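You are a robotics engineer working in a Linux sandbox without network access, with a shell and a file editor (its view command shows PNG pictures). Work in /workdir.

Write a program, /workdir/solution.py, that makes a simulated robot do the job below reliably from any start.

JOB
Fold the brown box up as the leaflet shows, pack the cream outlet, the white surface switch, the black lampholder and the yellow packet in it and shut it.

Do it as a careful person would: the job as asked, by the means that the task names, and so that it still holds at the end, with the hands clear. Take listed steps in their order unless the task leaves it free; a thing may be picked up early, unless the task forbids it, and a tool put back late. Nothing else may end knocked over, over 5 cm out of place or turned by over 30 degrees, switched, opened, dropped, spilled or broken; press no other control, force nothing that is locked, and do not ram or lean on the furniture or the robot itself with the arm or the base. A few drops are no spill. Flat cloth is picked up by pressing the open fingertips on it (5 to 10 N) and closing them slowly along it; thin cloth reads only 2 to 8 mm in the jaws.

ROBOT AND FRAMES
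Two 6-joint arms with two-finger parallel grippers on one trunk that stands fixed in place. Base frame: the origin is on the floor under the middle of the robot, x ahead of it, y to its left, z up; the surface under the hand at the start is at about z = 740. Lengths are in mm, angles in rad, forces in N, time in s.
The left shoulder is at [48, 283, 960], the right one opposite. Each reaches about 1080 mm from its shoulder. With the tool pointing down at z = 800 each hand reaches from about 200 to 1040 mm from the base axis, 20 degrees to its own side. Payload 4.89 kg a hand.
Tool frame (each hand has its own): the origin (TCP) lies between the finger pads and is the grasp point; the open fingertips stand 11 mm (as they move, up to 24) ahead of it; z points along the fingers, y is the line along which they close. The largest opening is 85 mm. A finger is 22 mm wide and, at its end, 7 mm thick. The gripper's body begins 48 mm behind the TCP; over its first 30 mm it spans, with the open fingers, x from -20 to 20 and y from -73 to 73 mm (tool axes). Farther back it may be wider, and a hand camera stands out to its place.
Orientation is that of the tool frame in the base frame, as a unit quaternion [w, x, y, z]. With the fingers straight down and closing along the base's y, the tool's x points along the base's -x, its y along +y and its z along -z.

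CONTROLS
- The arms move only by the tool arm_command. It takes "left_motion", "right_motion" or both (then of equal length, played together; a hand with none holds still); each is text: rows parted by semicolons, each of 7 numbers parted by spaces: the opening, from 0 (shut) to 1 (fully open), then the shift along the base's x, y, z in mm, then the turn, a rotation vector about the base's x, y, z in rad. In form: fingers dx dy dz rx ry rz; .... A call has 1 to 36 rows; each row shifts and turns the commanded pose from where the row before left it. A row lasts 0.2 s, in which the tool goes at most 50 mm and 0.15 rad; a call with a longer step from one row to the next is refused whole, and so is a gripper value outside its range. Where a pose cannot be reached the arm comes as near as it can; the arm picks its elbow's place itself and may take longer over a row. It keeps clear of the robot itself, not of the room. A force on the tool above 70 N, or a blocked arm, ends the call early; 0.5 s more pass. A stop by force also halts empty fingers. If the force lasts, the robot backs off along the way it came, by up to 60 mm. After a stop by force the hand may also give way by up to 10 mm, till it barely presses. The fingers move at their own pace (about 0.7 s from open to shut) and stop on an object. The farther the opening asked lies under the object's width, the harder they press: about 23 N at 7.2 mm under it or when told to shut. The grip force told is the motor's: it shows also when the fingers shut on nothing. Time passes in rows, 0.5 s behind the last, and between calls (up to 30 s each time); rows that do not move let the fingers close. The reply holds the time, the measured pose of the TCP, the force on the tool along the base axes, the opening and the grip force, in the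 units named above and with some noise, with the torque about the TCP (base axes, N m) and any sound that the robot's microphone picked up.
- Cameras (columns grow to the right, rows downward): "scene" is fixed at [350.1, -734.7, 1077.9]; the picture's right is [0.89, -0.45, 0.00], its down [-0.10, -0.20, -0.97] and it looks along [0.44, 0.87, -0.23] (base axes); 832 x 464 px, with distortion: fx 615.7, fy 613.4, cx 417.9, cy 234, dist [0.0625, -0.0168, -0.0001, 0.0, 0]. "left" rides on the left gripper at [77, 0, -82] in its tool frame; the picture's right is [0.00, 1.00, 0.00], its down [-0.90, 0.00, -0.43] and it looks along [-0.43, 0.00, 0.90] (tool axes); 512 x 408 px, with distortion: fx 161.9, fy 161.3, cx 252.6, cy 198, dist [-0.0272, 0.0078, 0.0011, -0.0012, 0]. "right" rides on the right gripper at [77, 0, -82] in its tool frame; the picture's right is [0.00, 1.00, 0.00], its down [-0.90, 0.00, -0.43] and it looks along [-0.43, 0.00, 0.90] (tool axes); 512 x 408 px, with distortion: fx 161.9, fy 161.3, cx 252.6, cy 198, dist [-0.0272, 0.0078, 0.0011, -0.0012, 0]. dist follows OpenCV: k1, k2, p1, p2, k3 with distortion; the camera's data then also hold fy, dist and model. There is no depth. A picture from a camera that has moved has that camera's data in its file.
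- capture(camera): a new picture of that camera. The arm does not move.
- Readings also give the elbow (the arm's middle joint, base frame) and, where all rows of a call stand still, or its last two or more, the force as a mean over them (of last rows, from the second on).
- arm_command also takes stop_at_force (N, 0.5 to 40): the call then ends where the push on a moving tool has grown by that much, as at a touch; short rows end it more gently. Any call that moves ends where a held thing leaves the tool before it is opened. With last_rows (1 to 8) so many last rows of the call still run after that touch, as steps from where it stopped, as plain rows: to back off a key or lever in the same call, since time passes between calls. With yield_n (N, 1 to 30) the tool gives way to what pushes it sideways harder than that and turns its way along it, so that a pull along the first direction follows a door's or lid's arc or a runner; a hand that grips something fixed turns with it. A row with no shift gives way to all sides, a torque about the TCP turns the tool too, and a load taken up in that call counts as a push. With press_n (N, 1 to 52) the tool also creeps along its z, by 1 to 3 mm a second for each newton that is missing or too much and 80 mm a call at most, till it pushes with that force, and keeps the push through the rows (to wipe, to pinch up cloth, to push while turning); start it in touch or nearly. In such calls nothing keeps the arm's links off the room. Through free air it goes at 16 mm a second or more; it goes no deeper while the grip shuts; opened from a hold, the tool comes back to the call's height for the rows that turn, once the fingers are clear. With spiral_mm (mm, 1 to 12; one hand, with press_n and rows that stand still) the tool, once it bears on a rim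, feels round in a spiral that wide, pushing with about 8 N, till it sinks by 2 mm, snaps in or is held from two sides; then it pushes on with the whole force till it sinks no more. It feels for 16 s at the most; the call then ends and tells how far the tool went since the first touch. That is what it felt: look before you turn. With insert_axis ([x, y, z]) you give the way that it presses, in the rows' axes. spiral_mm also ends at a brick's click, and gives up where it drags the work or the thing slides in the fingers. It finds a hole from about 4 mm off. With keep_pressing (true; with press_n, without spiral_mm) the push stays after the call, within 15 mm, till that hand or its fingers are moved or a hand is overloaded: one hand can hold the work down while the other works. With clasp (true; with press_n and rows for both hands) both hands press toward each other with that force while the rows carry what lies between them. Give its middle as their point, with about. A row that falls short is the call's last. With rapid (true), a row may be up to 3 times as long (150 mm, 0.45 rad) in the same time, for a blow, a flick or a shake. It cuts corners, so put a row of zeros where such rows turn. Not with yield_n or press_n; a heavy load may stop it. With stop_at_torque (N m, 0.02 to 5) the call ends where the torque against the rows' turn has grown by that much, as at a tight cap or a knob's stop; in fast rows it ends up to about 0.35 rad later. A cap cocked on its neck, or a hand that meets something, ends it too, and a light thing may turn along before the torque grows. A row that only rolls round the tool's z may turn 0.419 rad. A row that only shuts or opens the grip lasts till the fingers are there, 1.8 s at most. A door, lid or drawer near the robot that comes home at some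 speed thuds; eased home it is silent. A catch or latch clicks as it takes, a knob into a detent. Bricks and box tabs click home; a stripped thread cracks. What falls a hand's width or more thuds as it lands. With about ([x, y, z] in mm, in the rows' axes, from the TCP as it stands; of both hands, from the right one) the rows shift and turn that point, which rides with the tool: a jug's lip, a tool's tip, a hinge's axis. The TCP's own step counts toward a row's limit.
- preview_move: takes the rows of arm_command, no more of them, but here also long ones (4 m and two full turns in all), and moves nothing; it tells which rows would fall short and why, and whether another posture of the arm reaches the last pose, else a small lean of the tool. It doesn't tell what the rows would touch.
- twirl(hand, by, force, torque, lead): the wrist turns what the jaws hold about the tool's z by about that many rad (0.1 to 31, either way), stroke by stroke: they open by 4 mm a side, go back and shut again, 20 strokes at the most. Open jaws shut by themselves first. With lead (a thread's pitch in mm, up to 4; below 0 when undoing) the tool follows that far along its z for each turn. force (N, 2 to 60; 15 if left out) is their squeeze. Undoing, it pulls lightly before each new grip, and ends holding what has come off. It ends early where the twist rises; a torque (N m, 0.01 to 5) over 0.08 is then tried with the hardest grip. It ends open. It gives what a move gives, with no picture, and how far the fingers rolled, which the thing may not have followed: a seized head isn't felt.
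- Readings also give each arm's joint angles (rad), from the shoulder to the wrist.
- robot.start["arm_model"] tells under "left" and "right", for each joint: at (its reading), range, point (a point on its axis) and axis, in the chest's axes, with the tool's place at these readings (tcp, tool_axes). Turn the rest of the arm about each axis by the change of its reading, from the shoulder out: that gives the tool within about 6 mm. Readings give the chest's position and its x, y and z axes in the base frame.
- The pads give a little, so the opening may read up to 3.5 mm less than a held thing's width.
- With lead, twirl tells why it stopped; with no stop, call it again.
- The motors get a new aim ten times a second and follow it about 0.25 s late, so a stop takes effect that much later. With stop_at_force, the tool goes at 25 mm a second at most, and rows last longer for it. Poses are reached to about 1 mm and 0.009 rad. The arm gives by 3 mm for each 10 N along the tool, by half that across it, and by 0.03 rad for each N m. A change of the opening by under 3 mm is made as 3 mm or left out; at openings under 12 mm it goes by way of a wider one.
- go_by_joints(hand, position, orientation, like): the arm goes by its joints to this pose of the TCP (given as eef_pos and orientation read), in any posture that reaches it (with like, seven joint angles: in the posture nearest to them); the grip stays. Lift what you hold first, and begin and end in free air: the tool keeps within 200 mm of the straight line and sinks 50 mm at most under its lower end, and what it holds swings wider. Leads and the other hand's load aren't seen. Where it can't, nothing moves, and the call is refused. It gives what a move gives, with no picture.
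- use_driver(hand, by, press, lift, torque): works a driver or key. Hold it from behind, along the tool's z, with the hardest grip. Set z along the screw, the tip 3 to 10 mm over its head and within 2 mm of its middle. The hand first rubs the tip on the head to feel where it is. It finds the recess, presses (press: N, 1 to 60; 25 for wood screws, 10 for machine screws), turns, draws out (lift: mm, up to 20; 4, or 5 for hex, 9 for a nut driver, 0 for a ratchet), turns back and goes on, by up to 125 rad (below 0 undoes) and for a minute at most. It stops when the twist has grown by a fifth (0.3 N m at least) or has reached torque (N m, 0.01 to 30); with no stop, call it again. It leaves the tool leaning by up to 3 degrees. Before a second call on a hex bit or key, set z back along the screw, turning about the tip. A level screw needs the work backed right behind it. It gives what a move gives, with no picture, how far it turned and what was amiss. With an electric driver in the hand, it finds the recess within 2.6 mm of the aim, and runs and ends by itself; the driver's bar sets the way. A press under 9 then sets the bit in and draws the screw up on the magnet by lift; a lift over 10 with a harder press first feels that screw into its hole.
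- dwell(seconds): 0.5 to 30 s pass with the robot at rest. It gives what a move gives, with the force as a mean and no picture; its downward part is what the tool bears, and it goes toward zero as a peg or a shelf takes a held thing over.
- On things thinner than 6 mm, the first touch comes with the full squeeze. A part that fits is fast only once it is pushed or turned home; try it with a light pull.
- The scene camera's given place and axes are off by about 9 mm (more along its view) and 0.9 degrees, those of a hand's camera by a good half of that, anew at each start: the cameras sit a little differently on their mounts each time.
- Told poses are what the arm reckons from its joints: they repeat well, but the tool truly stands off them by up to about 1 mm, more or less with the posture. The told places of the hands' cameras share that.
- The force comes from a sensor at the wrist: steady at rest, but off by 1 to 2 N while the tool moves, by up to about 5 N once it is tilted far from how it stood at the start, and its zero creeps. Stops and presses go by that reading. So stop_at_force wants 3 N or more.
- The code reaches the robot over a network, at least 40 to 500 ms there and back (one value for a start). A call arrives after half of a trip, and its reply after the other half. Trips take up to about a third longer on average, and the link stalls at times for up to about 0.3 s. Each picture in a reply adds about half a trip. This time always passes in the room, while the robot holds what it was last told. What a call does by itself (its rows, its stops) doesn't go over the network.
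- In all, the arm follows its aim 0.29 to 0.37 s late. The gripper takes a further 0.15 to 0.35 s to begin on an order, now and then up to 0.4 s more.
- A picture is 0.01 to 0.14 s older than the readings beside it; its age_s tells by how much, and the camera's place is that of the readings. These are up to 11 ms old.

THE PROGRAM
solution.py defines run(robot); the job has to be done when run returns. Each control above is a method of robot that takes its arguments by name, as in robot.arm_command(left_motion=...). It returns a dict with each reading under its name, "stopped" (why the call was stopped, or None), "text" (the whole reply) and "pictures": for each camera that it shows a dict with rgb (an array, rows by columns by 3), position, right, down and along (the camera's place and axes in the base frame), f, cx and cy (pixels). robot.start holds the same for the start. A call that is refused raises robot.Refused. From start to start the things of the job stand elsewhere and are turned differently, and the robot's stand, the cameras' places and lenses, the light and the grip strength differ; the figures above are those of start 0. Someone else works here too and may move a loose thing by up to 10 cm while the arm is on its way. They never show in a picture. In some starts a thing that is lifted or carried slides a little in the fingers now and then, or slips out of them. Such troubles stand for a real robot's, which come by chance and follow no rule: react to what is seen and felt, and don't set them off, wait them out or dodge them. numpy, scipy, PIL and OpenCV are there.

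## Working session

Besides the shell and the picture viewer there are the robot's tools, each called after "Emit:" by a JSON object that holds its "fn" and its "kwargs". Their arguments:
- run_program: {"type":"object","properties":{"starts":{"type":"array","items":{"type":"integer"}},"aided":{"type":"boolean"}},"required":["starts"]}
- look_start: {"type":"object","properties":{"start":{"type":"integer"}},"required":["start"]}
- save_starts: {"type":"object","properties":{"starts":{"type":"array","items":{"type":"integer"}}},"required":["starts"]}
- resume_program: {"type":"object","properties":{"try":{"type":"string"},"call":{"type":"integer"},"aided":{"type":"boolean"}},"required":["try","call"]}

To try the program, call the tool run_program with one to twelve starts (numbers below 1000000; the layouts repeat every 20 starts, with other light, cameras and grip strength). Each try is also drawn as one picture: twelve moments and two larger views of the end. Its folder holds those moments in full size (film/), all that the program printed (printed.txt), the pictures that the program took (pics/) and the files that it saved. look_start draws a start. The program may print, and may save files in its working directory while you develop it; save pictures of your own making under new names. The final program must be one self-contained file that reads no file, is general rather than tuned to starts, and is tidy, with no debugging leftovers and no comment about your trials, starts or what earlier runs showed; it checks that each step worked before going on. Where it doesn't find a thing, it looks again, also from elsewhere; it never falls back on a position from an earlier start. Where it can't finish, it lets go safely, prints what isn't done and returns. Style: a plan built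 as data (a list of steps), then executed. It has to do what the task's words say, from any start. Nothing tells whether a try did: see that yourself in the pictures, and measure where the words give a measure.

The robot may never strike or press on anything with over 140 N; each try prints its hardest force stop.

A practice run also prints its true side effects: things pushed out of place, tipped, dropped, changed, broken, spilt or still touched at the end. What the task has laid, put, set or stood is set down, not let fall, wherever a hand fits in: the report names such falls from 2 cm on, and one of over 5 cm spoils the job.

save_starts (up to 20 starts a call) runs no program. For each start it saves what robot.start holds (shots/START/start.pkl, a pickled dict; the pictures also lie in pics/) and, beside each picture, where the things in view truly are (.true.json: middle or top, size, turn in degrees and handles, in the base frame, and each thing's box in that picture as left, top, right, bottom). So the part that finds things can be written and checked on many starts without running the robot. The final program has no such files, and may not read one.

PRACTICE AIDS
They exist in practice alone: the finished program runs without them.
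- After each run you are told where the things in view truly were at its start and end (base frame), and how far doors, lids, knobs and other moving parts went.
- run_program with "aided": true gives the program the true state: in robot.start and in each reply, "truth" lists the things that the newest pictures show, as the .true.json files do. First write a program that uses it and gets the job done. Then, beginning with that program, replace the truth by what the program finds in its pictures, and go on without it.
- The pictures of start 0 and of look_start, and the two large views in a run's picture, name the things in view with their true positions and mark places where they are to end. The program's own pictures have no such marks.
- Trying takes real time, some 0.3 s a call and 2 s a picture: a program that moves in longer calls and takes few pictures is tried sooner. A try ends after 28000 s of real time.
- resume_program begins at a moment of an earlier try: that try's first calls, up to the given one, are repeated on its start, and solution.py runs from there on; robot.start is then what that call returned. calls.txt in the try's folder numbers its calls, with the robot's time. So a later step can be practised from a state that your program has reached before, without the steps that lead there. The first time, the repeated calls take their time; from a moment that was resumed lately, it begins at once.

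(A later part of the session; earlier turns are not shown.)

```bash
cd /workdir && cat src/b_vision.py src/c_items.py
```

```text
# ----------------------------------------------------------------------------------------- seeing

class View:
    """A hand camera's picture. Colours are taken relative to the green table top, which cancels
    the light and the camera's cast. mount is that camera's correction: shift, turn and zoom."""

    def __init__(self, hand, picture, mount):
        self.hand, self.picture, self.mount = hand, picture, mount
        self.eye = np.array(picture["position"], float)
        self.axes = np.array([picture["right"], picture["down"], picture["along"]], float).T
        self.size = picture["rgb"].shape[:2]
        rgb = cv2.GaussianBlur(picture["rgb"].astype(np.float32), (0, 0), 0.7) + 4
        rgb /= self.table_colour(rgb)
        self.light = np.log(rgb[..., 1])
        self.red = np.log(rgb[..., 0]) - self.light
        self.blue = np.log(rgb[..., 2]) - self.light
        self.warm = rgb @ np.float32([0.7, 0.4, -1.1])
        self.table = (self.red < 0.05) & (abs(self.blue + 0.02) < 0.09) & (self.light > -1.0)
        self.card = (self.red > 0.19) & (self.red < 0.5) & (self.blue < -0.09) & (self.blue > -1.15 * self.red)
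        self.bare = self.table | (self.blue > 0.05) & (self.light > -0.7)
        self.dark = (self.light < 0) & ~self.table & ~self.card
        self.cover = np.where(self.card, 1.0, -1.0 * (self.table | (self.light > -0.3)))

    @staticmethod
    def table_colour(rgb):
        log = np.log(rgb[::2, ::2].reshape(-1, 3))
        log = log[log[:, 1] > np.log(55)]
        green = log[:, 1] - 0.75 * log[:, 0] - 0.25 * log[:, 2]
        return np.exp(np.median(log[green > np.percentile(green, 97) - 0.05], 0))

    def camera(self, mount):
        mount = self.mount if mount is None else mount
        focus = np.array([self.picture["f"], self.picture["fy"]]) * (1 + mount[6] / 100)
        return self.eye + self.axes @ mount[:3], self.axes @ turn(mount[3:6]), focus

    def project(self, points, mount=None):
        eye, axes, focus = self.camera(mount)
        local = (points - eye) @ axes
        x, y = (np.clip(local[..., i] / np.maximum(local[..., 2], 5), -8, 8) for i in (0, 1))
        k1, k2, p1, p2, k3 = self.picture["dist"]
        r2 = np.minimum(x * x + y * y, 4.5)
        k = 1 + r2 * (k1 + r2 * (k2 + r2 * k3))
        bent = np.stack([x * k + 2 * p1 * x * y + p2 * (r2 + 2 * x * x),
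                         y * k + 2 * p2 * x * y + p1 * (r2 + 2 * y * y)], -1)
        return bent * focus + (self.picture["cx"], self.picture["cy"])

    def back_project(self, pixels, z):
        eye, axes, focus = self.camera(None)
        matrix = np.array([[focus[0], 0, self.picture["cx"]], [0, focus[1], self.picture["cy"]], [0, 0, 1]])
        rays = cv2.undistortPoints(np.array(pixels, float).reshape(-1, 1, 2), matrix,
                                   np.array(self.picture["dist"], float))[:, 0]
        rays = at_height(rays, 1) @ axes.T
        return eye[:2] + rays[:, :2] * (z - eye[2]) / np.minimum(rays[:, 2:], -0.05)

    @staticmethod
    def read(image, pixels, order=0):
        return map_coordinates(image.astype(np.float32), [pixels[..., 1], pixels[..., 0]], order=order)

    def silhouette(self, box):
        mask = np.zeros(self.size, np.uint8)
        frames = panel_frames(box)
        for name, panel in PANELS.items():
            corners = panel.outline
            ends = np.roll(corners, -1, 0)
            outline = np.linspace(corners, ends, 8, endpoint=False, axis=1).reshape(-1, 2)
            for z in (0, CARD / 2, CARD):
                pixels = self.project(on_panel(frames[name], outline, z))
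                cv2.fillPoly(mask, [np.round(pixels * 8).astype(np.int32)], 1, shift=3)
        return mask

    def find_edges(self, box, reach):
        """Where the box's outline shows against table or floor, within reach pixels of where it is due."""
        frames, mask = panel_frames(box), self.silhouette(box)
        steps = np.arange(-reach - 4, reach + 4.1, 0.5)
        found = []
        for name, (points, normals) in EDGES.items():
            low, high, ahead, along = (self.project(on_panel(frames[name], xy, z)) for xy, z in [
                (points, 0), (points, CARD), (points + normals, 0), (points + normals[:, ::-1] * (1, -1), 0)])
            across = (along - low)[:, ::-1] * (1, -1)
            scale = np.linalg.norm(across, axis=1) + 1e-9
            across /= scale[:, None]
            facing = np.sum((ahead - low) * across, 1)
            across *= np.sign(facing)[:, None]
            upper = np.sum((high - low) * across, 1) > 0
            due = np.where(upper[:, None], high, low)
            line = due[:, None] + across[:, None] * steps[:, None]
            good = (abs(facing) > 0.12 * scale) & (scale > 0.2)
            good &= (self.read(mask, due + 2.5 * across) + self.read(mask, due + 5 * across)) == 0
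            good &= np.all((line[:, [0, -1]] > 1) & (line[:, [0, -1]] < np.array(self.size[::-1]) - 2), (1, 2))
            warm, card, bare = self.read(self.warm, line, 1), self.read(self.card, line), self.read(self.bare, line)
            for i in np.flatnonzero(good):
                fall = (warm[i, 5:-11] - warm[i, 11:-5]) * card[i, 3:-13] * bare[i, 15:-1]
                k = 8 + np.argmax(fall / (1 + 0.03 * abs(steps[8:-8])))
                if fall[k - 8] > 0.07:
                    slope = np.maximum(warm[i, k - 5:k + 4] - warm[i, k - 3:k + 6], 0) ** 2
                    edge = due[i] + across[i] * (slope @ steps[k - 4:k + 5] / slope.sum())
                    found.append((name, [*points[i], CARD * upper[i], *edge, *across[i]]))
        return {name: np.array([row for n, row in found if n == name]) for name in {n for n, _ in found}}


def fit_box(views, box, spread, reaches=(9, 4, 2), calibrate=False):
    """Fits the entries of box named in spread (each with its expected error) to the outlines in the
    views, and with calibrate the cameras' mounts too. Returns the box, each entry's remaining error
    and the number of outline points that agree."""
    names = list(spread)
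    mounts = {view.hand: view.mount for view in views} if calibrate else {}
    start = np.concatenate([[box.get(name, 0) for name in names], [0], *mounts.values()])
    prior = np.concatenate([list(spread.values()), [0.3], *[[8, 8, 12, 1, 1, 1, 0.5]] * len(mounts)])

    def unpack(x):
        return {**box, **dict(zip(names, x))}, dict(zip(mounts, x[len(names) + 1:].reshape(-1, 7)))

    def misfit(x):
        trial, trial_mounts = unpack(x)
        frames = panel_frames(trial)
        errors = [(x - start) / prior * 0.6]
        for view, seen, rows in edges:
            points = np.vstack([on_panel(frames[name], r[:, :2], r[:, 2]) for name, r in seen.items()])
            pixels = view.project(points, trial_mounts.get(view.hand))
            off = np.sum((rows[:, 3:5] - pixels) * rows[:, 5:], 1) - x[len(names)]
            errors.append(np.sign(off) * soft * np.sqrt(np.log1p((off / soft) ** 2)))
        return np.concatenate(errors)

    x = start
    for reach in reaches:
        edges = [(view, view.find_edges(unpack(x)[0], reach)) for view in views]
        edges = [(view, seen, np.vstack(list(seen.values()))) for view, seen in edges if seen]
        soft = reach / 3
        result = least_squares(misfit, x, x_scale=prior, max_nfev=15)
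        x = result.x
        for hand, mount in unpack(x)[1].items():
            mounts[hand][:] = mount
    error = np.sqrt(np.diag(np.linalg.inv(result.jac.T @ result.jac + np.diag(1e-3 / prior ** 2))))
    return unpack(x)[0], dict(zip(names, error)), int(np.sum(abs(result.fun[len(x):]) < 0.75))


def search(views, pattern, colour, start, shift, swing):
    """The place, within shift and swing of start, where colour(view) is high at the pattern's first
    points and low at its second. Returns the match (2 is perfect) and the place."""
    best = np.array(start, float)
    for step, blur in ((20, 4), (7, 2), (3, 1)):
        shifts, swings = (np.arange(-np.ceil(r / s), np.ceil(r / s) + 1) * s
                          for r, s in ((shift, step), (swing, step / 2.5)))
        places = best + grid(shifts, shifts, swings)
        score = np.zeros(len(places))
        for view in views:
            image = cv2.GaussianBlur(colour(view).astype(np.float32), (0, 0), blur)
            for points, sign in zip(pattern, (1, -1)):
                points = points[::step // 7 + 1]
                pixels = view.project(at_height(lay(points[:, :2], places[:, None]), points[:, 2]))
                score += sign * view.read(image, pixels).mean(1)
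        best, shift, swing = places[np.argmax(score)], step, step / 2.5
    return score.max() / len(views), best


def search_box(views, box, starts, shift, swing):
    pattern = box_points(box)
    found = [search(views, pattern, lambda view: view.cover, start, shift, swing) for start in starts]
    x, y, heading = max(found, key=lambda match: match[0])[1]
    return {**box, "x": x, "y": y, "heading": wrap(heading)}


def best_angles(views, box, names):
    """The box with the named hinges set so that its silhouette holds most card and least else.
    Between shapes that look alike, the one nearest to the given box wins."""
    def merit(shape):
        cover = sum(view.cover[view.silhouette(shape) > 0].sum() for view in views)
        return cover - 2 * sum(abs(shape[name] - box[name]) for name in names)

    choices = [[box[name], *range(0, 101, 10 * len(names))] for name in names]
    return max(({**box, **dict(zip(names, angles))} for angles in grid(*choices)), key=merit)


def conflict(views, box):
    """The share of the box's silhouette that shows bare table."""
    masks = [cv2.erode(view.silhouette(box), np.ones((3, 3), np.uint8)) > 0 for view in views]
    table, card = (sum(getattr(view, name)[mask].sum() for view, mask in zip(views, masks))
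                   for name in ("table", "card"))
    return (table + 1) / (table + card + 1)


def find_board(views):
    """The place of the dark board that the things lie on."""
    points = grid(np.arange(-110, 111, 10), np.arange(-125, 126, 10))
    beyond = np.max(abs(points) - BOARD, 1)
    pattern = [at_height(points[(beyond > low) & (beyond < high)], TABLE + BOARD_TOP)
               for low, high in ((-20, -2), (2, 20))]
    return search(views, pattern, lambda view: 1.0 * view.dark - view.table - view.card,
                  (600, -130, 0), 260, 90)


# ------------------------------------------------------------------------------ the things to pack

# rings: half length, half width, height and roundness of the thing's cross-sections.
# width: what the jaws read on it; squeeze: what they are told; grasp: fingertips above its foot.
Item = namedtuple("Item", "name colour rings width squeeze grasp slot")


def pale(view):
    return (view.light > 0.22) & ~view.card & ~view.table & (view.blue > -0.3)


def yellow(view):
    return (view.blue < -0.22) & (view.blue < -1.6 * view.red) & (view.light > -0.6)


def black(view):
    return view.light < -0.85


ITEMS = [
    Item("cream outlet", pale, [(38, 28, 0, 0.3), (38, 28, 31, 0.3)], 56, 48, 14, (-22, 32)),
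    Item("white surface switch", pale, [(31, 21, 0, 0.3), (31, 21, 26, 0.3)], 42, 34, 12, (-28, -40)),
    Item("black lampholder", black, [(24, 24, 0, 1), (24, 24, 10, 1), (17.5, 17.5, 33, 1)], 35, 27, 14, (47, 30)),
    Item("yellow packet", yellow, [(28, 20, 0, 0.02), (28, 20, 22, 0.02)], 40, 37, 9, (40, -38)),
]
ROUND = np.column_stack([cos(np.arange(7.5, 360, 15)), sin(np.arange(7.5, 360, 15))])


def fit_item(view, item, outline, floor):
    """Lays the thing's shape into an outline in the picture. Returns the misfit in mm and the place."""
    shape = np.vstack([at_height(np.sign(ROUND) * abs(ROUND) ** roundness * (a, b), TABLE + floor + z)
                       for a, b, z, roundness in item.rings])
    extent = (outline @ ROUND.T).max(0) + 0.3
    middle = view.back_project(outline.mean(0), shape[:, 2].mean())[0]
    scale = np.linalg.norm(view.eye - (*middle, shape[:, 2].mean())) / view.picture["f"]

    def misfit(x):
        pixels = view.project(at_height(lay(shape[:, :2], x[:3]), shape[:, 2]))
        return ((pixels @ ROUND.T).max(0) - extent) * scale

    best = min((least_squares(misfit, [*middle, heading], max_nfev=12) for heading in (5, 65, 125)),
               key=lambda result: result.cost)
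    return np.sqrt(np.mean(best.fun ** 2)), best.x


def spot_item(view, item, near, within):
    """The thing's place and the height of what it stands on, or None if the view does not show it."""
    mask = cv2.morphologyEx(np.uint8(item.colour(view)), cv2.MORPH_CLOSE, np.ones((3, 3)))
    found = []
    for contour in cv2.findContours(mask, cv2.RETR_EXTERNAL, cv2.CHAIN_APPROX_NONE)[0]:
        outline = cv2.convexHull(contour)[:, 0].astype(float)
        flat = view.back_project(outline, TABLE + 30)
        if not 900 < cv2.contourArea(np.float32(flat)) < 9000 or np.linalg.norm(flat.mean(0) - near) > within:
            continue
        around = view.project(at_height(flat.mean(0) + ROUND * (item.rings[0][0] + 16), TABLE + BOARD_TOP))
        floor = BOARD_TOP if view.read(view.dark, around).mean() > 0.35 else 0
        found.append((*fit_item(view, item, outline, floor), floor))
    misfit, place, floor = min(found, key=lambda match: match[0], default=(np.inf, None, None))
    return (place, floor) if misfit < 3.5 else None
```

```bash
cd /workdir && cat dev/build.sh dev/hook.py dev/x1.py; ls dev; ls -d tries/* 2>/dev/null | tail -20; ls
```

```text
#!/bin/bash
# build.sh            -> final program
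# build.sh dev [until] -> with hooks;  build.sh res TRY STEP [until] -> resume (prints the call number)
cd /workdir
cat src/*.py > solution.py
if [ "$1" = dev ]; then echo "DEV=dict(until=${2:-99})" >> solution.py; cat dev/hook.py >> solution.py; fi
if [ "$1" = res ]; then d=$(ls -d runs/$2*); c=$(grep "^\[$3\] call" $d/printed.txt | awk '{print $3}'); echo "resume $d call $c"
  echo "DEV=dict(first=$3,until=${4:-99},call=$c,state='/workdir/$d/state$3.pkl')" >> solution.py; cat dev/hook.py >> solution.py; fi
python -c "exec(open('solution.py').read())"


# ======================= development only =======================
import pickle, time
np.set_printoptions(precision=1, suppress=True, linewidth=200)
SH={'front wall':'F','wall top':'T','inner wall':'I','left side':'Ls','right side':'Rs','left front ear':'Lf','right front ear':'Rf','left back ear':'Lb','right back ear':'Rb','back wall':'B','lid':'lid','left wing':'Lw','right wing':'Rw','flap':'fl','bottom':'tip'}
TN={k:'brown box '+k.replace(' wing',' lid wing').replace('flap','lid flap') for k in SH}
class Spy:
    def __init__(s,r): s.r=r; s.start=r.start; s.Refused=r.Refused; s.n=DEV.get('call',0); s.T={}; s.fresh={}; s.log=open('trace.txt','w'); s.job=None; s.la={}; s.note(r.start); s.t=0
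    def note(s,r):
        s.fresh={t['name']:t for t in r.get('truth',[])}; s.T.update(s.fresh)
    def angles(s): return {k:s.fresh[n]['now'] for k,n in TN.items() if 'now' in s.fresh.get(n,{})}
    def place(s):
        T=s.fresh
        if 'brown box' not in T: return None
        t=T['brown box']; a=t['yaw']+90; A=[a]; C=[]
        for n,k in (('front wall',1),('back wall',-1)):
            if 'brown box '+n in T: x=T['brown box '+n]['axis']; A.append(a+wrap(np.degrees(np.arctan2(-k*x[0],k*x[1]))-a))
        a=np.mean([x for x in A if abs(x-a)<2])
        if 'brown box back wall' in T and t['tilt']>1: return np.array([*(np.array(T['brown box back wall']['pivot'][:2])-lay((81.5,0),(0,0,a))),wrap(a)])
        C=[t['centre'][:2]]+[np.array(T['brown box '+n]['pivot'][:2])-lay(p,(0,0,a)) for n,p in {'front wall':(-81.7,0),'back wall':(81.5,0),'left side':(0,91.4),'right side':(0,-91.4)}.items() if 'brown box '+n in T]
        return np.array([*np.mean(C,0),wrap(a)])
    def say(s,*a): print(*a); print(*a,file=s.log,flush=True)
    def __getattr__(s,name):
        def call(**kw):
            r=getattr(s.r,name)(**kw); s.n+=1; s.note(r)
            if name!='capture':
                s.t=r['time_s']; A=s.job.arms; old=A.reading; A.reading=r; o=f"{s.n} {s.t:.0f}s "+' '.join(k for k in kw if 'motion' not in k)
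                for h in HANDS:
                    if h+'_motion' in kw or name=='dwell':
                        p=A.at(h); f=np.array(r[h+'_ft_force'],float); f[:2]=lay(f[:2],(0,0,-A.place[2]))
                        o+=f" {h[0]}({p.x:.0f},{p.y:.0f},{p.z:.1f} r{p.roll:.0f} l{p.lean_x:.0f},{p.lean_y:.0f} w{r[h+'_grip_width']:.0f}) f{np.round(f).astype(int).tolist()}".replace(', ',',')
                A.reading=old
                o+=' '+' '.join(f'{SH[k]}{v:.0f}' for k,v in s.angles().items() if abs(v)>1.5 and abs(v-s.la.get(k,0))>1.5); s.la={**s.la,**{k:v for k,v in s.angles().items() if abs(v-s.la.get(k,0))>1.5}}
                print(o,'STOP' if r['stopped'] else '',file=s.log,flush=True)
                for l in r['text'].split('\n'):
                    if not l.startswith(('stops so','time_s','left_','right_','chest','left joints','right joints','stopped')): s.say(f'  {s.n}>',l[:190])
            return r
        return call
LOOKS=[]
_locate=Job.locate
def locate(self,views,box,hinges=()):
    S=self.robot; rec=dict(n=S.n,views=[(v.hand,v.picture,v.mount.copy()) for v in views],box=dict(box),hinges=list(hinges),place=S.place(),angles=S.angles()); LOOKS.append(rec)
    pickle.dump(rec,open(f'look{S.n:04d}.pkl','wb')); t=time.time()
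    b=_locate(self,views,box,hinges); p=S.place(); A=S.angles()
    o=f"  {S.n} at {place_of(b)} moved {place_of(b)-place_of(box)}"+(f" err {place_of(b)-p}" if p is not None else '')+' '+' '.join(f"{SH[k]}{b[k]:.0f}"+(f"/{A[k]:.0f}" if k in A else '') for k in b if k in SH and (k in hinges or abs(b[k]-A.get(k,b[k]))>5))+f' c{conflict(views,b):.3f} {time.time()-t:.0f}s'
    print(o,file=S.log,flush=True)
    if hinges or (p is not None and effort(p,place_of(b))>3) or effort(place_of(b),place_of(box))>6: print(o)
    return b
Job.locate=locate
def _note(self,tag):
    S=self.robot; S.capture(camera='scene'); print('  note',tag,' '.join(f'{SH[k]}{v:.0f}' for k,v in S.angles().items() if k in ('back wall','lid','flap')),file=S.log,flush=True)
Job.note=_note
_perform=Job.perform
def perform(self,steps):
    S=self.robot; i=len(PLAN)-len(steps); self.arms.wait(0.5)
    pickle.dump({k:(v.__dict__ if k=='room' else v) for k,v in self.__dict__.items() if k not in('robot','arms')}|{'aim':{h:tuple(p) for h,p in self.arms.aim.items()}},open(f'state{i}.pkl','wb'))
    S.say(f"[{i}] call {S.n} {S.t:.0f}s margin {self.room.step_margin(steps[0],self.box,self.arms.place):.0f}")
    if i>=DEV.get('until',99): raise Failed('dev end')
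    _perform(self,steps)
Job.perform=perform
_survey=Job.survey
def survey(self):
    self.robot.job=self
    if 'state' in DEV:
        d=pickle.load(open(DEV['state'],'rb')); room=Room.__new__(Room); room.__dict__.update(d.pop('room')); aim=d.pop('aim')
        self.__dict__.update(d,room=room); self.arms.aim={h:Pose(*p) for h,p in aim.items()}; self.keep(self.box); self.arms.sync(*HANDS)
        if self.robot.start.get('truth') is not None: self.robot.capture(camera='scene')
    else:
        _survey(self); p=self.robot.place(); print('survey',self.arms.place,'err',None if p is None else self.arms.place-p,'edge',self.room.edge,'board',self.board)
Job.survey=survey
_run=run
def run(robot):
    global PLAN
    FULL=PLAN
    class Part(list):
        def __iter__(s): return iter(FULL[DEV.get('first',0):])
    PLAN=Part(FULL); _run(Spy(robot))

def exp(job, step):
    arms, hand, S = job.arms, step.hand, job.robot
    (name, fold), = step.folds.items(); L=48.8
    c = Crease(job, step, name, L); job.pin(step); S.capture(camera=hand)
    def say():
        p=arms.at(hand); f=np.array(arms.reading[hand+'_ft_force'],float); f[:2]=lay(f[:2],(0,0,-arms.place[2]))
        S.capture(camera=hand); a=S.angles().get(name)
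        return f"| y{p.y:.1f} z{p.z:.1f} l{p.lean_y:.1f} N{f[1]:.0f} V{f[2]:.1f} a{a} slip{p.z-L*sin(a):.1f} "
    for bite,dz,still,stp in [(5.5,0,0,5),(5.5,0,0,5),(5.5,0,4,5),(5.5,-2,4,5),(9,0,4,5),(9,-2,4,5),(9,-2,4,2),(12,-2,4,5),(9,1.5,4,5)]:
        arms.go(hand,c(L+8,10)); arms.touch(hand,c(L+8,-4)); z=arms.at(hand).z
        W=lambda a,b,dz=0:c(L-b-L*(1-cos(a)),z+dz+L*sin(a))
        o=f"b{bite} dz{dz} s{still} st{stp} z0={z:.1f} "
        if still:
            arms.push(hand,W(0,-4,dz),W(0,bite,dz),step=3,still=still); o+=say()
            arms.push(hand,W(4,bite),W(8,bite),W(12,bite),step=stp,still=1); o+=say()
        else:
            arms.push(hand,W(0,-0.5),step=3,still=2)
            arms.push(hand,W(0,bite),W(0,bite),W(4,bite),W(8,bite),W(12,bite),step=stp,still=1); o+=say()
        arms.wait(2); o+=say()
        arms.push(hand,W(3,0),W(3,-8),step=5); print(o)
    raise SystemExit
PLAN[1]=PLAN[1]._replace(action=exp)
_r2=run
def run(robot):
    try: _r2(robot)
    except SystemExit: pass
build.sh
dry.py
e1.py
e2.py
e3.py
e4.py
e5.py
e6.py
e7.py
fit0.py
hook.py
lib0.py
look.py
t1.py
t2.py
t3.py
t4.py
t5.py
t6.py
truth.py
viz.py
x1.py
dev
my
pics
runs
shots
solution.py
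src
start0
```

```bash
cd /workdir && cat dev/lib0.py dev/e2.py dev/e4.py; cat runs/044*/printed.txt | head -40; ls runs
```

```text
import numpy as np, time, json, pickle
from scipy.spatial.transform import Rotation as Rot, Slerp
np.set_printoptions(precision=1, suppress=True, linewidth=200)
def quat2R(q): return Rot.from_quat([q[1],q[2],q[3],q[0]]).as_matrix()
def rot(axis,deg):
    a=np.array(axis,float); return Rot.from_rotvec(a/np.linalg.norm(a)*np.radians(deg)).as_matrix()
rx=lambda d:rot([1,0,0],d); ry=lambda d:rot([0,1,0],d); rz=lambda d:rot([0,0,1],d)
sin=lambda a:np.sin(np.radians(a)); cos=lambda a:np.cos(np.radians(a))
DOWN=np.diag([-1.,1.,-1.]); Z=np.array([0,0,1.])
H=('left','right'); SG={'left':1,'right':-1}; OTHER={'left':'right','right':'left'}
OUT={'left':rz(-90)@DOWN,'right':rz(90)@DOWN}
def tipz(w): return float(np.interp(w,[0,13,26,42,51,68,85],[24,24.3,23.8,22.2,20.7,16.8,10.9]))
SH={'front wall':'F','wall top':'T','inner wall':'I','left side':'Ls','right side':'Rs','left front ear':'Lf','right front ear':'Rf','left back ear':'Lb','right back ear':'Rb','back wall':'B','lid':'lid','left lid wing':'Lw','right lid wing':'Rw','lid flap':'flap'}
class Bot:
    def __init__(s,robot):
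        s.r=robot; s.last=robot.start; s.T={}
        s.w={h:(0 if s.last[h+'_grip_width']<1 else min(85,s.last[h+'_grip_width'])) for h in H}
        s.c={}; s.sync(); s.o=np.array([719,238.8,740.]); s.B=rz(-8.36); s.note(s.last)
    def note(s,r):
        s.fresh={t['name']:t for t in r.get('truth',[])}; s.T.update(s.fresh)
    def sync(s,hs=H):
        for h in hs: s.c[h]=(s.p(h),s.R(h))
    def p(s,h): return np.array(s.last[h+'_eef_pos'],float)
    def R(s,h): return quat2R(s.last[h+'_orientation'])
    def f(s,h): return s.B.T@np.array(s.last[h+'_ft_force'],float)
    def tip(s,h): return s.B.T@(s.p(h)+s.R(h)[:,2]*tipz(s.w[h])-s.o)
    def pose(s,tip,R,w=0):
        Rw=s.B@R; return (s.o+s.B@np.array(tip,float)-Rw[:,2]*tipz(w),Rw,w)
    def here(s,h,d=(0,0,0),w=None): return (s.c[h][0]+s.B@np.array(d,float),s.c[h][1],s.w[h] if w is None else w)
    def go(s,h,way,**kw): return s.move(**{h:way},**kw)
    def move(s,left=None,right=None,step=45,turn=0.14,hold=0,**kw):
        P={h:(w if isinstance(w,list) else [w]) for h,w in zip(H,(left,right)) if w is not None}
        m=max(len(w) for w in P.values()); rows={h:[] for h in P}
        for i in range(m):
            D={}; n=1
            for h,w in P.items():
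                p,R,g=w[min(i,len(w)-1)]; p0,R0=s.c[h]
                D[h]=(p-p0,Rot.from_matrix(R@R0.T).as_rotvec(),g); s.c[h]=(p,R); s.w[h]=g
                n=int(max(n,np.ceil(np.linalg.norm(D[h][0])/step),np.ceil(np.linalg.norm(D[h][1])/turn)))
            for h,(d,rv,g) in D.items(): rows[h]+=[' '.join('%.5f'%v for v in [g/85,*(d/n),*(rv/n)])]*n
        for h in P: rows[h]+=['%.5f 0 0 0 0 0 0'%(s.w[h]/85)]*hold
        N=len(rows[h])
        for k in range(0,N,36):
            s.last=s.r.arm_command(**{h+'_motion':';'.join(rows[h][k:k+36]) for h in P},**kw); s.note(s.last)
            for l in s.last['text'].split('\n'):
                if not l.startswith(('stops so','time_s','left_','right_','chest','left joints','right joints','stopped')): print('  >',l[:200])
            if s.last['stopped']:
                if 'as was asked' not in s.last['stopped'] and 'left the tool' not in s.last['stopped']: print('STOP',s.last['stopped'][:200])
                s.sync(P); break
        if 'press_n' in kw: s.sync(P)
        for h in P:
            if np.linalg.norm(s.f(h))<2 and np.linalg.norm(s.p(h)-s.c[h][0])>1.3: s.sync([h])
        return s.last
    def dwell(s,t=0.5):
        s.last=s.r.dwell(seconds=t); s.note(s.last)
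        for l in s.last['text'].split('\n'):
            if 'sound' in l: print('  >',l[:200])
    def cap(s,c,name=None):
        r=s.r.capture(camera=c); s.note(r)
        if name: pickle.dump(r,open(name+'.pkl','wb'))
        return r
    def ang(s): return ' '.join('%s=%.0f'%(v,s.fresh['brown box '+n]['now']) for n,v in SH.items() if v in getattr(s,'show',SH.values()) and abs(s.fresh.get('brown box '+n,{}).get('now',0))>1.5)
    def box(s): t=s.T['brown box']; return '%s y%.0f t%s'%(np.round(s.B.T@(np.array(t['centre'])-s.o)),t['yaw']+90-np.degrees(np.arctan2(s.B[1,0],s.B[0,0])),t['tilt'])
    def say(s,h,tag=''): print(tag,'%.0fs'%s.last['time_s'],h[0],np.round(s.tip(h)),s.f(h),'w%.0f'%s.last[h+'_grip_width'],s.ang(),s.box())
PIV={'front wall':(-81.7,0),'back wall':(81.5,0),'left side':(0,91.4),'right side':(0,-91.4)}
def locate(b,say=False):
    T=b.fresh if 'brown box' in b.fresh else b.T
    t=T['brown box']; A=[np.radians(t['yaw']+90)]; C=[t['centre'][:2]]
    for n,s in (('front wall',1),('back wall',-1)):
        if 'brown box '+n in T: a=T['brown box '+n]['axis']; A.append(np.arctan2(-s*a[0],s*a[1]))
    a=np.angle(np.mean(np.exp(1j*np.array([x for x in A if abs(np.angle(np.exp(1j*(x-A[0]))))<0.03])))); B=rz(np.degrees(a))
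    for n,p in PIV.items():
        if 'brown box '+n in T: C.append(np.array(T['brown box '+n]['pivot'][:2])-B[:2,:2]@p)
    b.o=np.array([*np.mean(C,0),740.]); b.B=B
    if say: print('box',b.o[:2],'%.1f'%np.degrees(a))
def hold(b,h,xy,R,n=35,w=60):
    b.go(h,b.pose([*xy,12],R,w))
    b.go(h,b.pose([*xy,-5],R,w),step=2,stop_at_force=5)
    b.go(h,b.here(h),hold=5,press_n=n,keep_pressing=True); locate(b)
def up(b,h,z=90):
    for i in range(3):
        b.sync([h]); b.go(h,b.here(h,[0,0,z-b.tip(h)[2]]))
        if abs(b.tip(h)[2]-z)<15: break
def slide(b,h,at,xy,heading):
    b.go(h,[b.pose([*at,90],DOWN,85),b.pose([*at,10],DOWN,85)])
    b.go(h,b.pose([*at,-5],DOWN,85),step=2,stop_at_force=5)
    b.go(h,b.here(h),hold=3,press_n=10); z=b.tip(h)[2]
    b.o=np.array([*xy,740]); b.B=rz(heading)
    b.go(h,b.pose([*at,z],DOWN,85),step=10,turn=0.03,press_n=10); up(b,h); locate(b,True)
def lift(b,h,hinge,out,L,R,half=11,upto=50):
    hinge=np.array([*hinge,0.]); out=np.array([*out,0.])
    b.go(h,b.pose(hinge+out*(L+half+9)+Z*8,R))
    b.go(h,b.pose(hinge+out*(L+half+9)-Z*5,R),step=2,stop_at_force=4); z=b.tip(h)[2]
    b.go(h,b.pose(hinge+out*(L+half-8)+Z*z,R),step=1,stop_at_force=4)
    e=(b.tip(h)-hinge)@out
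    P=lambda a,d,dz=0:b.pose(hinge+out*(e-d-L*(1-cos(a)))+Z*(z+dz+L*sin(a)),R)
    b.go(h,[P(a,d) for a,d in [(0,5.5),(0,5.5),(4,5.5),(8,5.5),(14,5.5),(19,5.5),(22,5.5),(22,-5),(1,-4),(1,0)]],step=5)
    b.go(h,[P(a,d,-5) for a,d in [(7,4),(14,4.5),(20,4),(30,3),(40,2),(upto,1)]],step=5)
    if 0: print('lift z%.1f e%.1f'%(z,e-L-half),b.f(h))
def arc(b,hinge,out,L,R,a0,a1,half=11,r=35):
    hinge=np.array([*hinge,0.]); out=np.array([*out,0.]); W=[]
    for a in np.linspace(a0,a1,int(abs(a1-a0)/10)+2):
        s,c=sin(a),cos(a)
        W.append(b.pose(hinge+out*((L if a<90 else r)*c+half+1.3*s)+Z*max(1,min(L*s-10,r*s+1)),R))
    return W
def swap(b,holder,xy,wxy,WR=None,HR=None,w=60,ww=0):
    W=OTHER[holder]; HR=OUT[holder] if HR is None else HR; WR=OUT[W] if WR is None else WR
    for h in H:
        if b.tip(h)[2]<80: up(b,h)
    locate(b)
    b.move(**{holder:b.pose([*xy,90],HR,w),W:b.pose([*wxy,90],WR,ww)})
    hold(b,holder,xy,HR,w=w)
def side(b,h,a=136):
    s=SG[h]; R=OUT[h]
    lift(b,h,[0,91.4*s],[0,s],48.9,R); b.cap(h)
    b.go(h,arc(b,[0,91.4*s],[0,s],48.9,R,50,a)); b.dwell(12); b.say(h,'side')
    b.go(h,arc(b,[0,91.4*s],[0,s],48.9,R,a,60)); b.say(h); up(b,h)
def ear(b,h,e,w=18):
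    s=SG[h]; P=lambda x,y,z=9,w=50:b.pose([e*x,s*y,z],DOWN,w)
    b.go(h,[P(122,155,90),P(122,155)])
    b.go(h,[P(122,118),P(114,100)],step=12); b.say(h)
    b.go(h,[P(100,88),P(85,84.5)],step=12); b.say(h)
    b.go(h,[P(56,84.5)],step=12); b.say(h)
    b.go(h,P(56,84.5,w=w),hold=4); b.dwell(2); b.say(h,'ear')
    b.go(h,P(56,84.5),hold=4); b.go(h,P(75,84.5,90),step=20); b.say(h)
def lift2(b,h,hinge,out,L,R,half=11,d=5,a1=26,a2=55,drop=10):
    hinge=np.array([*hinge,0.]); out=np.array([*out,0.])
    b.go(h,[b.pose(hinge+out*(L+half+10)+Z*30,R),b.pose(hinge+out*(L+half+10)+Z*8,R)])
    b.go(h,b.pose(hinge+out*(L+half+10)-Z*2,R),step=2,stop_at_force=4); z=b.tip(h)[2]
    b.go(h,b.pose(hinge+out*(L+half-8)+Z*z,R),step=1,stop_at_force=4)
    e=(b.tip(h)-hinge)@out
    P=lambda a,d,dz=0:b.pose(hinge+out*(e-d-L*(1-cos(a)))+Z*(z+dz+L*sin(a)),R)
    b.go(h,[P(0,d),P(0,d)]+[P(a,d) for a in np.linspace(0,a1,6)[1:]],step=5); b.say(h,'stage1')
    b.go(h,[P(a1,-4-L*(1-cos(a1))),P(1,-4),P(1,0)],step=10); b.say(h,'rest')
    a0=np.degrees(drop/L)
    b.go(h,[P(a0,d,-drop)]+[P(a,d,-drop) for a in np.linspace(a0,a2,8)],step=5); b.say(h,'stage2')
def lift1(b,h,hinge,out,L,R,half=11,d=4,a2=65):
    hinge=np.array([*hinge,0.]); out=np.array([*out,0.])
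    b.go(h,[b.pose(hinge+out*(L+half+10)+Z*30,R),b.pose(hinge+out*(L+half+10)+Z*8,R)])
    b.go(h,b.pose(hinge+out*(L+half+10)-Z*5,R),step=2,stop_at_force=4); z=b.tip(h)[2]
    b.go(h,b.pose(hinge+out*(L+half-8)+Z*z,R),step=1,stop_at_force=4)
    e=(b.tip(h)-hinge)@out
    P=lambda a,d:b.pose(hinge+out*(e-L+(L-d)*cos(a))+Z*(z+(L-d)*sin(a)),R)
    b.go(h,[P(0,d),P(0,d)]+[P(a,d) for a in np.linspace(0,30,6)[1:]],step=5); b.say(h,'stage1')
    b.go(h,[P(a,d) for a in np.linspace(30,a2,6)[1:]],step=8); b.say(h,'stage2')
    return e-L
def nudge(b,h):
    s=SG[h]
    b.go(h,[b.pose([0,s*125,90],OUT[h]),b.pose([0,s*125,35],OUT[h])]); b.go(h,b.pose([0,s*101,35],OUT[h]),step=8,hold=2); b.say(h,'nudge')
    b.go(h,b.pose([0,s*125,35],OUT[h]),step=8); b.say(h); up(b,h)
BASE={'left':np.array([60,420.]),'right':np.array([60,-420.])}
def lp(b,h,tip,R,w=0):
    t=b.o+b.B@np.array(tip,float); Rw=b.B@R; u=t[:2]-Rw[:2,2]*266-BASE[h]; d=np.linalg.norm(u); u/=d
    if d>880: Rw=rot([u[1],-u[0],0],np.degrees(np.arcsin((d-880)/266)))@Rw
    return (t-Rw[:,2]*tipz(w),Rw,w)
def hold2(b,h,xy,R=None,n=35,w=60):
    if R is None:
        u=b.B.T@np.r_[(b.o+b.B@np.r_[xy,0])[:2]-BASE[h],0]; R=rz(np.degrees(np.arctan2(u[1],u[0])))@DOWN
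    b.go(h,[lp(b,h,[*xy,90],R,w),lp(b,h,[*xy,12],R,w)])
    b.go(h,lp(b,h,[*xy,-5],R,w),step=2,stop_at_force=5)
    b.go(h,b.here(h),hold=5,press_n=n,keep_pressing=True,insert_axis=[0,0,-1]); locate(b)
def arc2(b,h,hinge,out,L,R,a0,a1,half=11,r=30):
    hinge=np.array([*hinge,0.]); out=np.array([*out,0.]); W=[]
    for a in np.linspace(a0,a1,int(abs(a1-a0)/10)+2):
        s,c=sin(a),cos(a)
        W.append(lp(b,h,hinge+out*((L if a<90 else r)*c+half+1.35*s)+Z*max(1,min(L*s-10,r*s+1.35*(1-c)) if a<90 else r*s+1.35*(1-c)),R))
    return W
def flapfold(b,h,hinge,out,L,R,peak,wait=10):
    lift(b,h,hinge,out,L,R); b.cap(h)
    b.go(h,arc2(b,h,hinge,out,L,R,50,peak)); b.dwell(wait)
    b.go(h,arc2(b,h,hinge,out,L,R,peak,55)); b.say(h); b.go(h,lp(b,h,[*b.tip(h)[:2],90],R))
QUIET=True
def raise_back(b):
    h='left'
    b.go('left',lp(b,'left',[260,87.5,100],ry(20)@DOWN,30))
    hold2(b,'right',(0,-45),OUT['right'],w=50)
    G=lambda a,w,back=0,y=87.5:b.pose(np.array([81.5,y,1.35])+ry(-a)@(np.array([130,0,16])+ry(20)@Z*back),ry(20-a)@DOWN,w)
    b.go(h,[G(0,44,50,92),G(0,44,0,92)]); b.go(h,G(0,0),hold=5)
    b.go(h,[G(x,0) for x in np.linspace(0,90,19)[1:]],turn=0.06); b.dwell(10)
    b.go(h,[G(x,0) for x in np.linspace(90,56,7)[1:]],turn=0.06); b.go(h,G(56,44,0,92),hold=5); b.go(h,G(56,44,60,92)); b.go(h,b.pose([130,170,230],DOWN,44)); up(b,'right'); b.cap('scene'); b.say(h,'raised')
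def close1(b,upto=155):
    h='left'; y=55; R=DOWN
    b.go(h,lp(b,h,[290,y+60,220],R)); HR=ry(-15)@DOWN
    b.go('right',b.pose([-80,-45,100],HR,50)); b.go('right',b.pose([-80,-45,62],HR,50))
    b.go('right',b.pose([-80,-45,45],HR,50),step=2,stop_at_force=5)
    b.go('right',b.here('right'),hold=5,press_n=20,keep_pressing=True,insert_axis=[0,0,-1])
    P=lambda a:lp(b,h,[81.5+202*cos(a)+12,y,202*sin(a)-20],R)
    b.go(h,lp(b,h,[290,y,100],R)); b.go(h,[P(a) for a in range(40,86,5)],step=10)
    b.go(h,[PL(b,a) for a in range(90,126,5)],step=10)
    for a in range(135,upto+1,10): b.go(h,[PL(b,a-5),PL(b,a)],step=6); b.cap('scene'); b.say(h)
def PL(b,a,r=130,y=55): return b.pose([81.5+r*cos(a)+11+1.35*sin(a),y,50.65+r*sin(a)-1.35*cos(a)],DOWN)
def close2(b):
    h='left'
    b.sync(); b.go('right',b.here('right',[-10,-10,25])); b.sync(); b.go('right',b.pose([-150,-150,120],DOWN))
    b.go(h,[PL(b,a) for a in (162,167,172,176)],step=5); b.dwell(1); b.say(h,'176')
    b.go(h,PL(b,180)); b.go(h,b.here(h),hold=5,press_n=8); b.dwell(10); b.cap('scene'); b.say(h,'pressed')
    b.sync()
    for dz in (10,10,20,20):
        b.go(h,b.here(h,[0,0,dz]),step=2); b.dwell(1); b.cap('scene'); b.say(h)
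    b.dwell(20); b.say(h)
def run(robot):
    b=Bot(robot); locate(b); b.cap('scene'); locate(b,True); h='left'; w=42; y=30
    b.go('right',b.here('right'),hold=3,press_n=35,keep_pressing=True)
    R=lambda t:ry(-t)@OUT[h]
    Q=lambda x,z:b.pose([x-11,y,z],DOWN)
    O=lambda x,z,t,w=w:b.pose([x+w/2*cos(t),y,z+w/2*sin(t)],R(t),w)
    b.go(h,[Q(-195,60),Q(-195,8)]); b.go(h,Q(-195,-4),step=2,stop_at_force=4); z0=b.tip(h)[2]
    b.go(h,Q(-175,z0),step=1,stop_at_force=4); e=b.tip(h)[0]+11+184.3; print('e',e)
    def E(F,T,I,d=2):
        A=np.cumsum([F,T,I]); Ls=np.array([49.3,6.5,46.8-d]); return -81.7+e-Ls@cos(A),z0+Ls@sin(A)
    b.go(h,[Q(*E(*a)) for a in [(0,0,0,3.5),(0,0,0,3.5),(4,2,2,3.5),(9,5,5,3),(13,9,9),(17,13,12)]],step=5); b.say(h)
    for a in [(22,35,13),(28,60,13),(40,65,13),(55,65,13),(70,65,13),(80,65,13)]:
        b.go(h,Q(*E(*a)),step=5); b.say(h,str(a))
    b.dwell(5)
    b.go(h,[Q(-120,95),Q(-150,100)],step=15); b.say(h)
    b.go(h,O(-170,75,20)); b.go(h,O(-170,55,20)); b.say(h)
    for p in [(-145,52,25),(-125,48,30),(-100,44,30),(-88,40,30),(-84,32,30),(-84,24,25),(-84,20,12),(-84,20,0),(-84,20,0,32),(-84,20,0,22),(-84,20,0,15),(-84,20,0,10)]:
        b.go(h,O(*p),step=8,turn=0.07,hold=2); b.say(h,str(p))
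    b.cap('scene'); b.cap('right'); b.cap('left')
    b.go(h,O(-90,20,0,22),hold=3); up(b,h); b.say(h); b.cap('scene'); b.cap('right'); b.cap('left')
def FT(b,x,z,t,w,y=40): return b.pose([x+w/2*cos(t),y,z+w/2*sin(t)],ry(-t)@OUT['left'],w)
def BT(b,a,w,s,t):
    if a<=90: x,z=81.5+202.2*cos(a)+1.35,1.35+202.2*sin(a)-s
    else: r=152.9-s; x,z=81.5+r*cos(a)+1.35*sin(a),50.65+r*sin(a)-1.35*cos(a)
    return FT(b,x-w*cos(t),z-w*sin(t),t,w)
def shut(b):
    h='left'; HR=ry(-30)@DOWN
    b.go(h,FT(b,185,230,0,70))
    b.go('right',b.pose([-100,-45,110],HR,50)); b.go('right',b.pose([-80,-45,64],HR,50))
    b.go('right',b.pose([-80,-45,45],HR,50),step=2,stop_at_force=5)
    b.go('right',b.here('right'),hold=5,press_n=20,keep_pressing=True,insert_axis=[0,0,-1]); b.say('right','hold')
    b.go(h,FT(b,185,125,0,70),step=15); b.cap('scene'); b.say(h,'behind')
    b.go(h,[BT(b,a,70,12,0) for a in range(40,91,5)],step=10); b.cap('scene'); b.say(h,'90')
    P=lambda a,w=70:BT(b,a,w,min(30,12+(a-90)*.4),(a-90)*0.42)
    b.go(h,[P(a) for a in range(95,126,5)],step=10); b.cap('scene'); b.say(h,'125')
    b.go(h,[P(a) for a in (128,131,134,137)],step=3,stop_at_force=6); b.cap('scene'); b.say(h,'137')
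    b.sync(['right']); b.go('right',b.here('right',[-15,0,15])); b.sync(['right'])
    b.go('right',[b.pose([-110,-170,110],HR,0),b.pose([120,-170,110],DOWN,0),b.pose([120,-30,110],DOWN,0),b.pose([120,-30,30],DOWN,0)]); locate(b)
    b.go('right',b.pose([93.9,-30,30],DOWN,0),step=5); b.cap('scene'); b.say('right','backstop')
    b.go(h,[P(a) for a in (140,145,150)],step=3,stop_at_force=6); b.cap('scene'); b.say(h,'150')
    b.go(h,[P(150,w) for w in (62,54,48,42)],hold=2); b.cap('scene'); b.say(h,'pinch')
    for k in [(-64,75,30,42),(-67,62,33,42),(-68,58,22,42),(-76,57,10,42),(-76,54,0,42),(-76,50,0,42)]:
        b.go(h,FT(b,*k),step=3,turn=0.05,stop_at_force=10); b.cap('scene'); b.say(h,str(k))
    b.dwell(10); b.sync()
    b.go('right',b.here('right',[15,0,0]),step=3); b.say('right','backstop off')
    for dz in (5,10,30):
        b.go(h,b.here(h,[0,0,dz]),step=2); b.dwell(1); b.cap('scene'); b.say(h)
    b.go('right',b.here('right',[0,0,100]))
    b.dwell(30); b.cap('scene'); b.say(h); b.dwell(30); b.cap('scene'); b.say(h)
def run(robot):
    b=Bot(robot); b.show=['B','lid','Lw','Rw','flap']; locate(b); b.cap('scene'); locate(b,True)
    b.go('right',b.pose([60,-150,110],OUT['right'])); b.go('left',b.pose([300,100,90],OUT['left'])); b.go('left',lp(b,'left',[345,40,90],DOWN))
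    hold2(b,'right',(165,-45))
    flapfold(b,'left',(283.6,35),(1,0),41.2,DOWN,118)
    b.go('left',b.pose([260,150,90],DOWN)); b.go('left',b.pose([225,150,90],OUT['left']))
    flapfold(b,'left',(225,87.5),(0,1),40.5,OUT['left'],PEAK)
    up(b,'right'); b.go('right',lp(b,'right',[195,-150,90],OUT['right']))
    hold2(b,'left',(215,45),OUT['left'],w=50)
    flapfold(b,'right',(195,-87.5),(0,-1),40.5,OUT['right'],PEAK)
    up(b,'left'); b.go('right',b.pose([30,-120,100],OUT['right'])); b.cap('scene')
    raise_back(b); shut(b)
PEAK=158
[1] call 78 185s margin 5
b5.5 dz0 s0 st5 z0=0.0 | y150.8 z10.6 l-0.9 N16 V-1.7 a12.4 slip0.1 | y150.7 z10.7 l-0.9 N16 V-1.7 a12.4 slip0.2 
b5.5 dz0 s0 st5 z0=-0.1 | y150.9 z11.0 l-1.0 N16 V-0.9 a13.9 slip-0.7 | y150.8 z11.1 l-1.0 N15 V-1.0 a13.9 slip-0.6 
b5.5 dz0 s4 st5 z0=0.2 | y152.0 z0.5 l-0.8 N17 V0.1 a1.6 slip-0.9 | y150.6 z11.3 l-0.8 N16 V-0.6 a14.1 slip-0.6 | y150.5 z11.1 l-0.7 N15 V0.0 a13.9 slip-0.6 
b5.5 dz-2 s4 st5 z0=0.1 | y152.0 z0.2 l-1.0 N17 V3.6 a1.0 slip-0.6 | y150.7 z10.6 l-1.1 N17 V-0.3 a13.3 slip-0.6 | y150.6 z10.7 l-1.1 N16 V-0.6 a13.4 slip-0.6 
b9 dz0 s4 st5 z0=0.0 | y151.8 z1.2 l-1.4 N24 V-0.5 a2.4 slip-0.8 | y150.2 z11.6 l-1.4 N23 V0.4 a14.7 slip-0.8 | y150.0 z11.6 l-1.5 N23 V0.5 a14.8 slip-0.9 
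b9 dz-2 s4 st5 z0=0.1 | y151.8 z0.2 l-1.5 N25 V2.2 a1.0 slip-0.6 | y150.0 z12.2 l-1.5 N24 V1.1 a15.1 slip-0.5 | y149.7 z12.5 l-1.3 N23 V1.5 a15.4 slip-0.5 
b9 dz-2 s4 st2 z0=0.0 | y151.7 z0.3 l-1.4 N24 V3.9 a3.6 slip-2.8 | y149.5 z12.2 l-1.3 N21 V0.7 a17.8 slip-2.7 | y149.4 z12.3 l-1.3 N20 V1.4 a17.9 slip-2.7 
b12 dz-2 s4 st5 z0=0.2 | y150.5 z0.6 l-1.5 N29 V2.2 a6.5 slip-4.9 | y147.7 z13.1 l-1.3 N23 V3.5 a22.7 slip-5.7 | y147.1 z14.1 l-1.4 N22 V4.3 a23.0 slip-5.0 
b9 dz1.5 s4 st5 z0=0.0 | y150.1 z3.9 l-0.9 N21 V2.1 a12.3 slip-6.5 | y147.5 z12.8 l-0.7 N17 V2.2 a23.3 slip-6.5 | y147.5 z12.9 l-0.7 N17 V2.5 a23.4 slip-6.5 
002_start0
003_start0
004_start0
005_start0
006_start0
007_start0
008_start0
009_start0
010_start0
011_start10
011_start20
012_start0
013_start0
014_start0
015_start0
016_start0
017_start0
018_start0
019_start0
020_start0
021_start0
022_start0
023_start0
024_start0
025_start0
026_start0
027_start0
028_start0
029_start0
030_start0
031_start0
032_start0
033_start0
034_start0
035_start0
036_start0
037_start11
037_start16
037_start17
037_start2
037_start9
038_start0
039_start0
040_start0
041_start0
041_start16
041_start2
041_start9
042_start9
043_start0
043_start11
043_start16
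043_start9
044_start9
```

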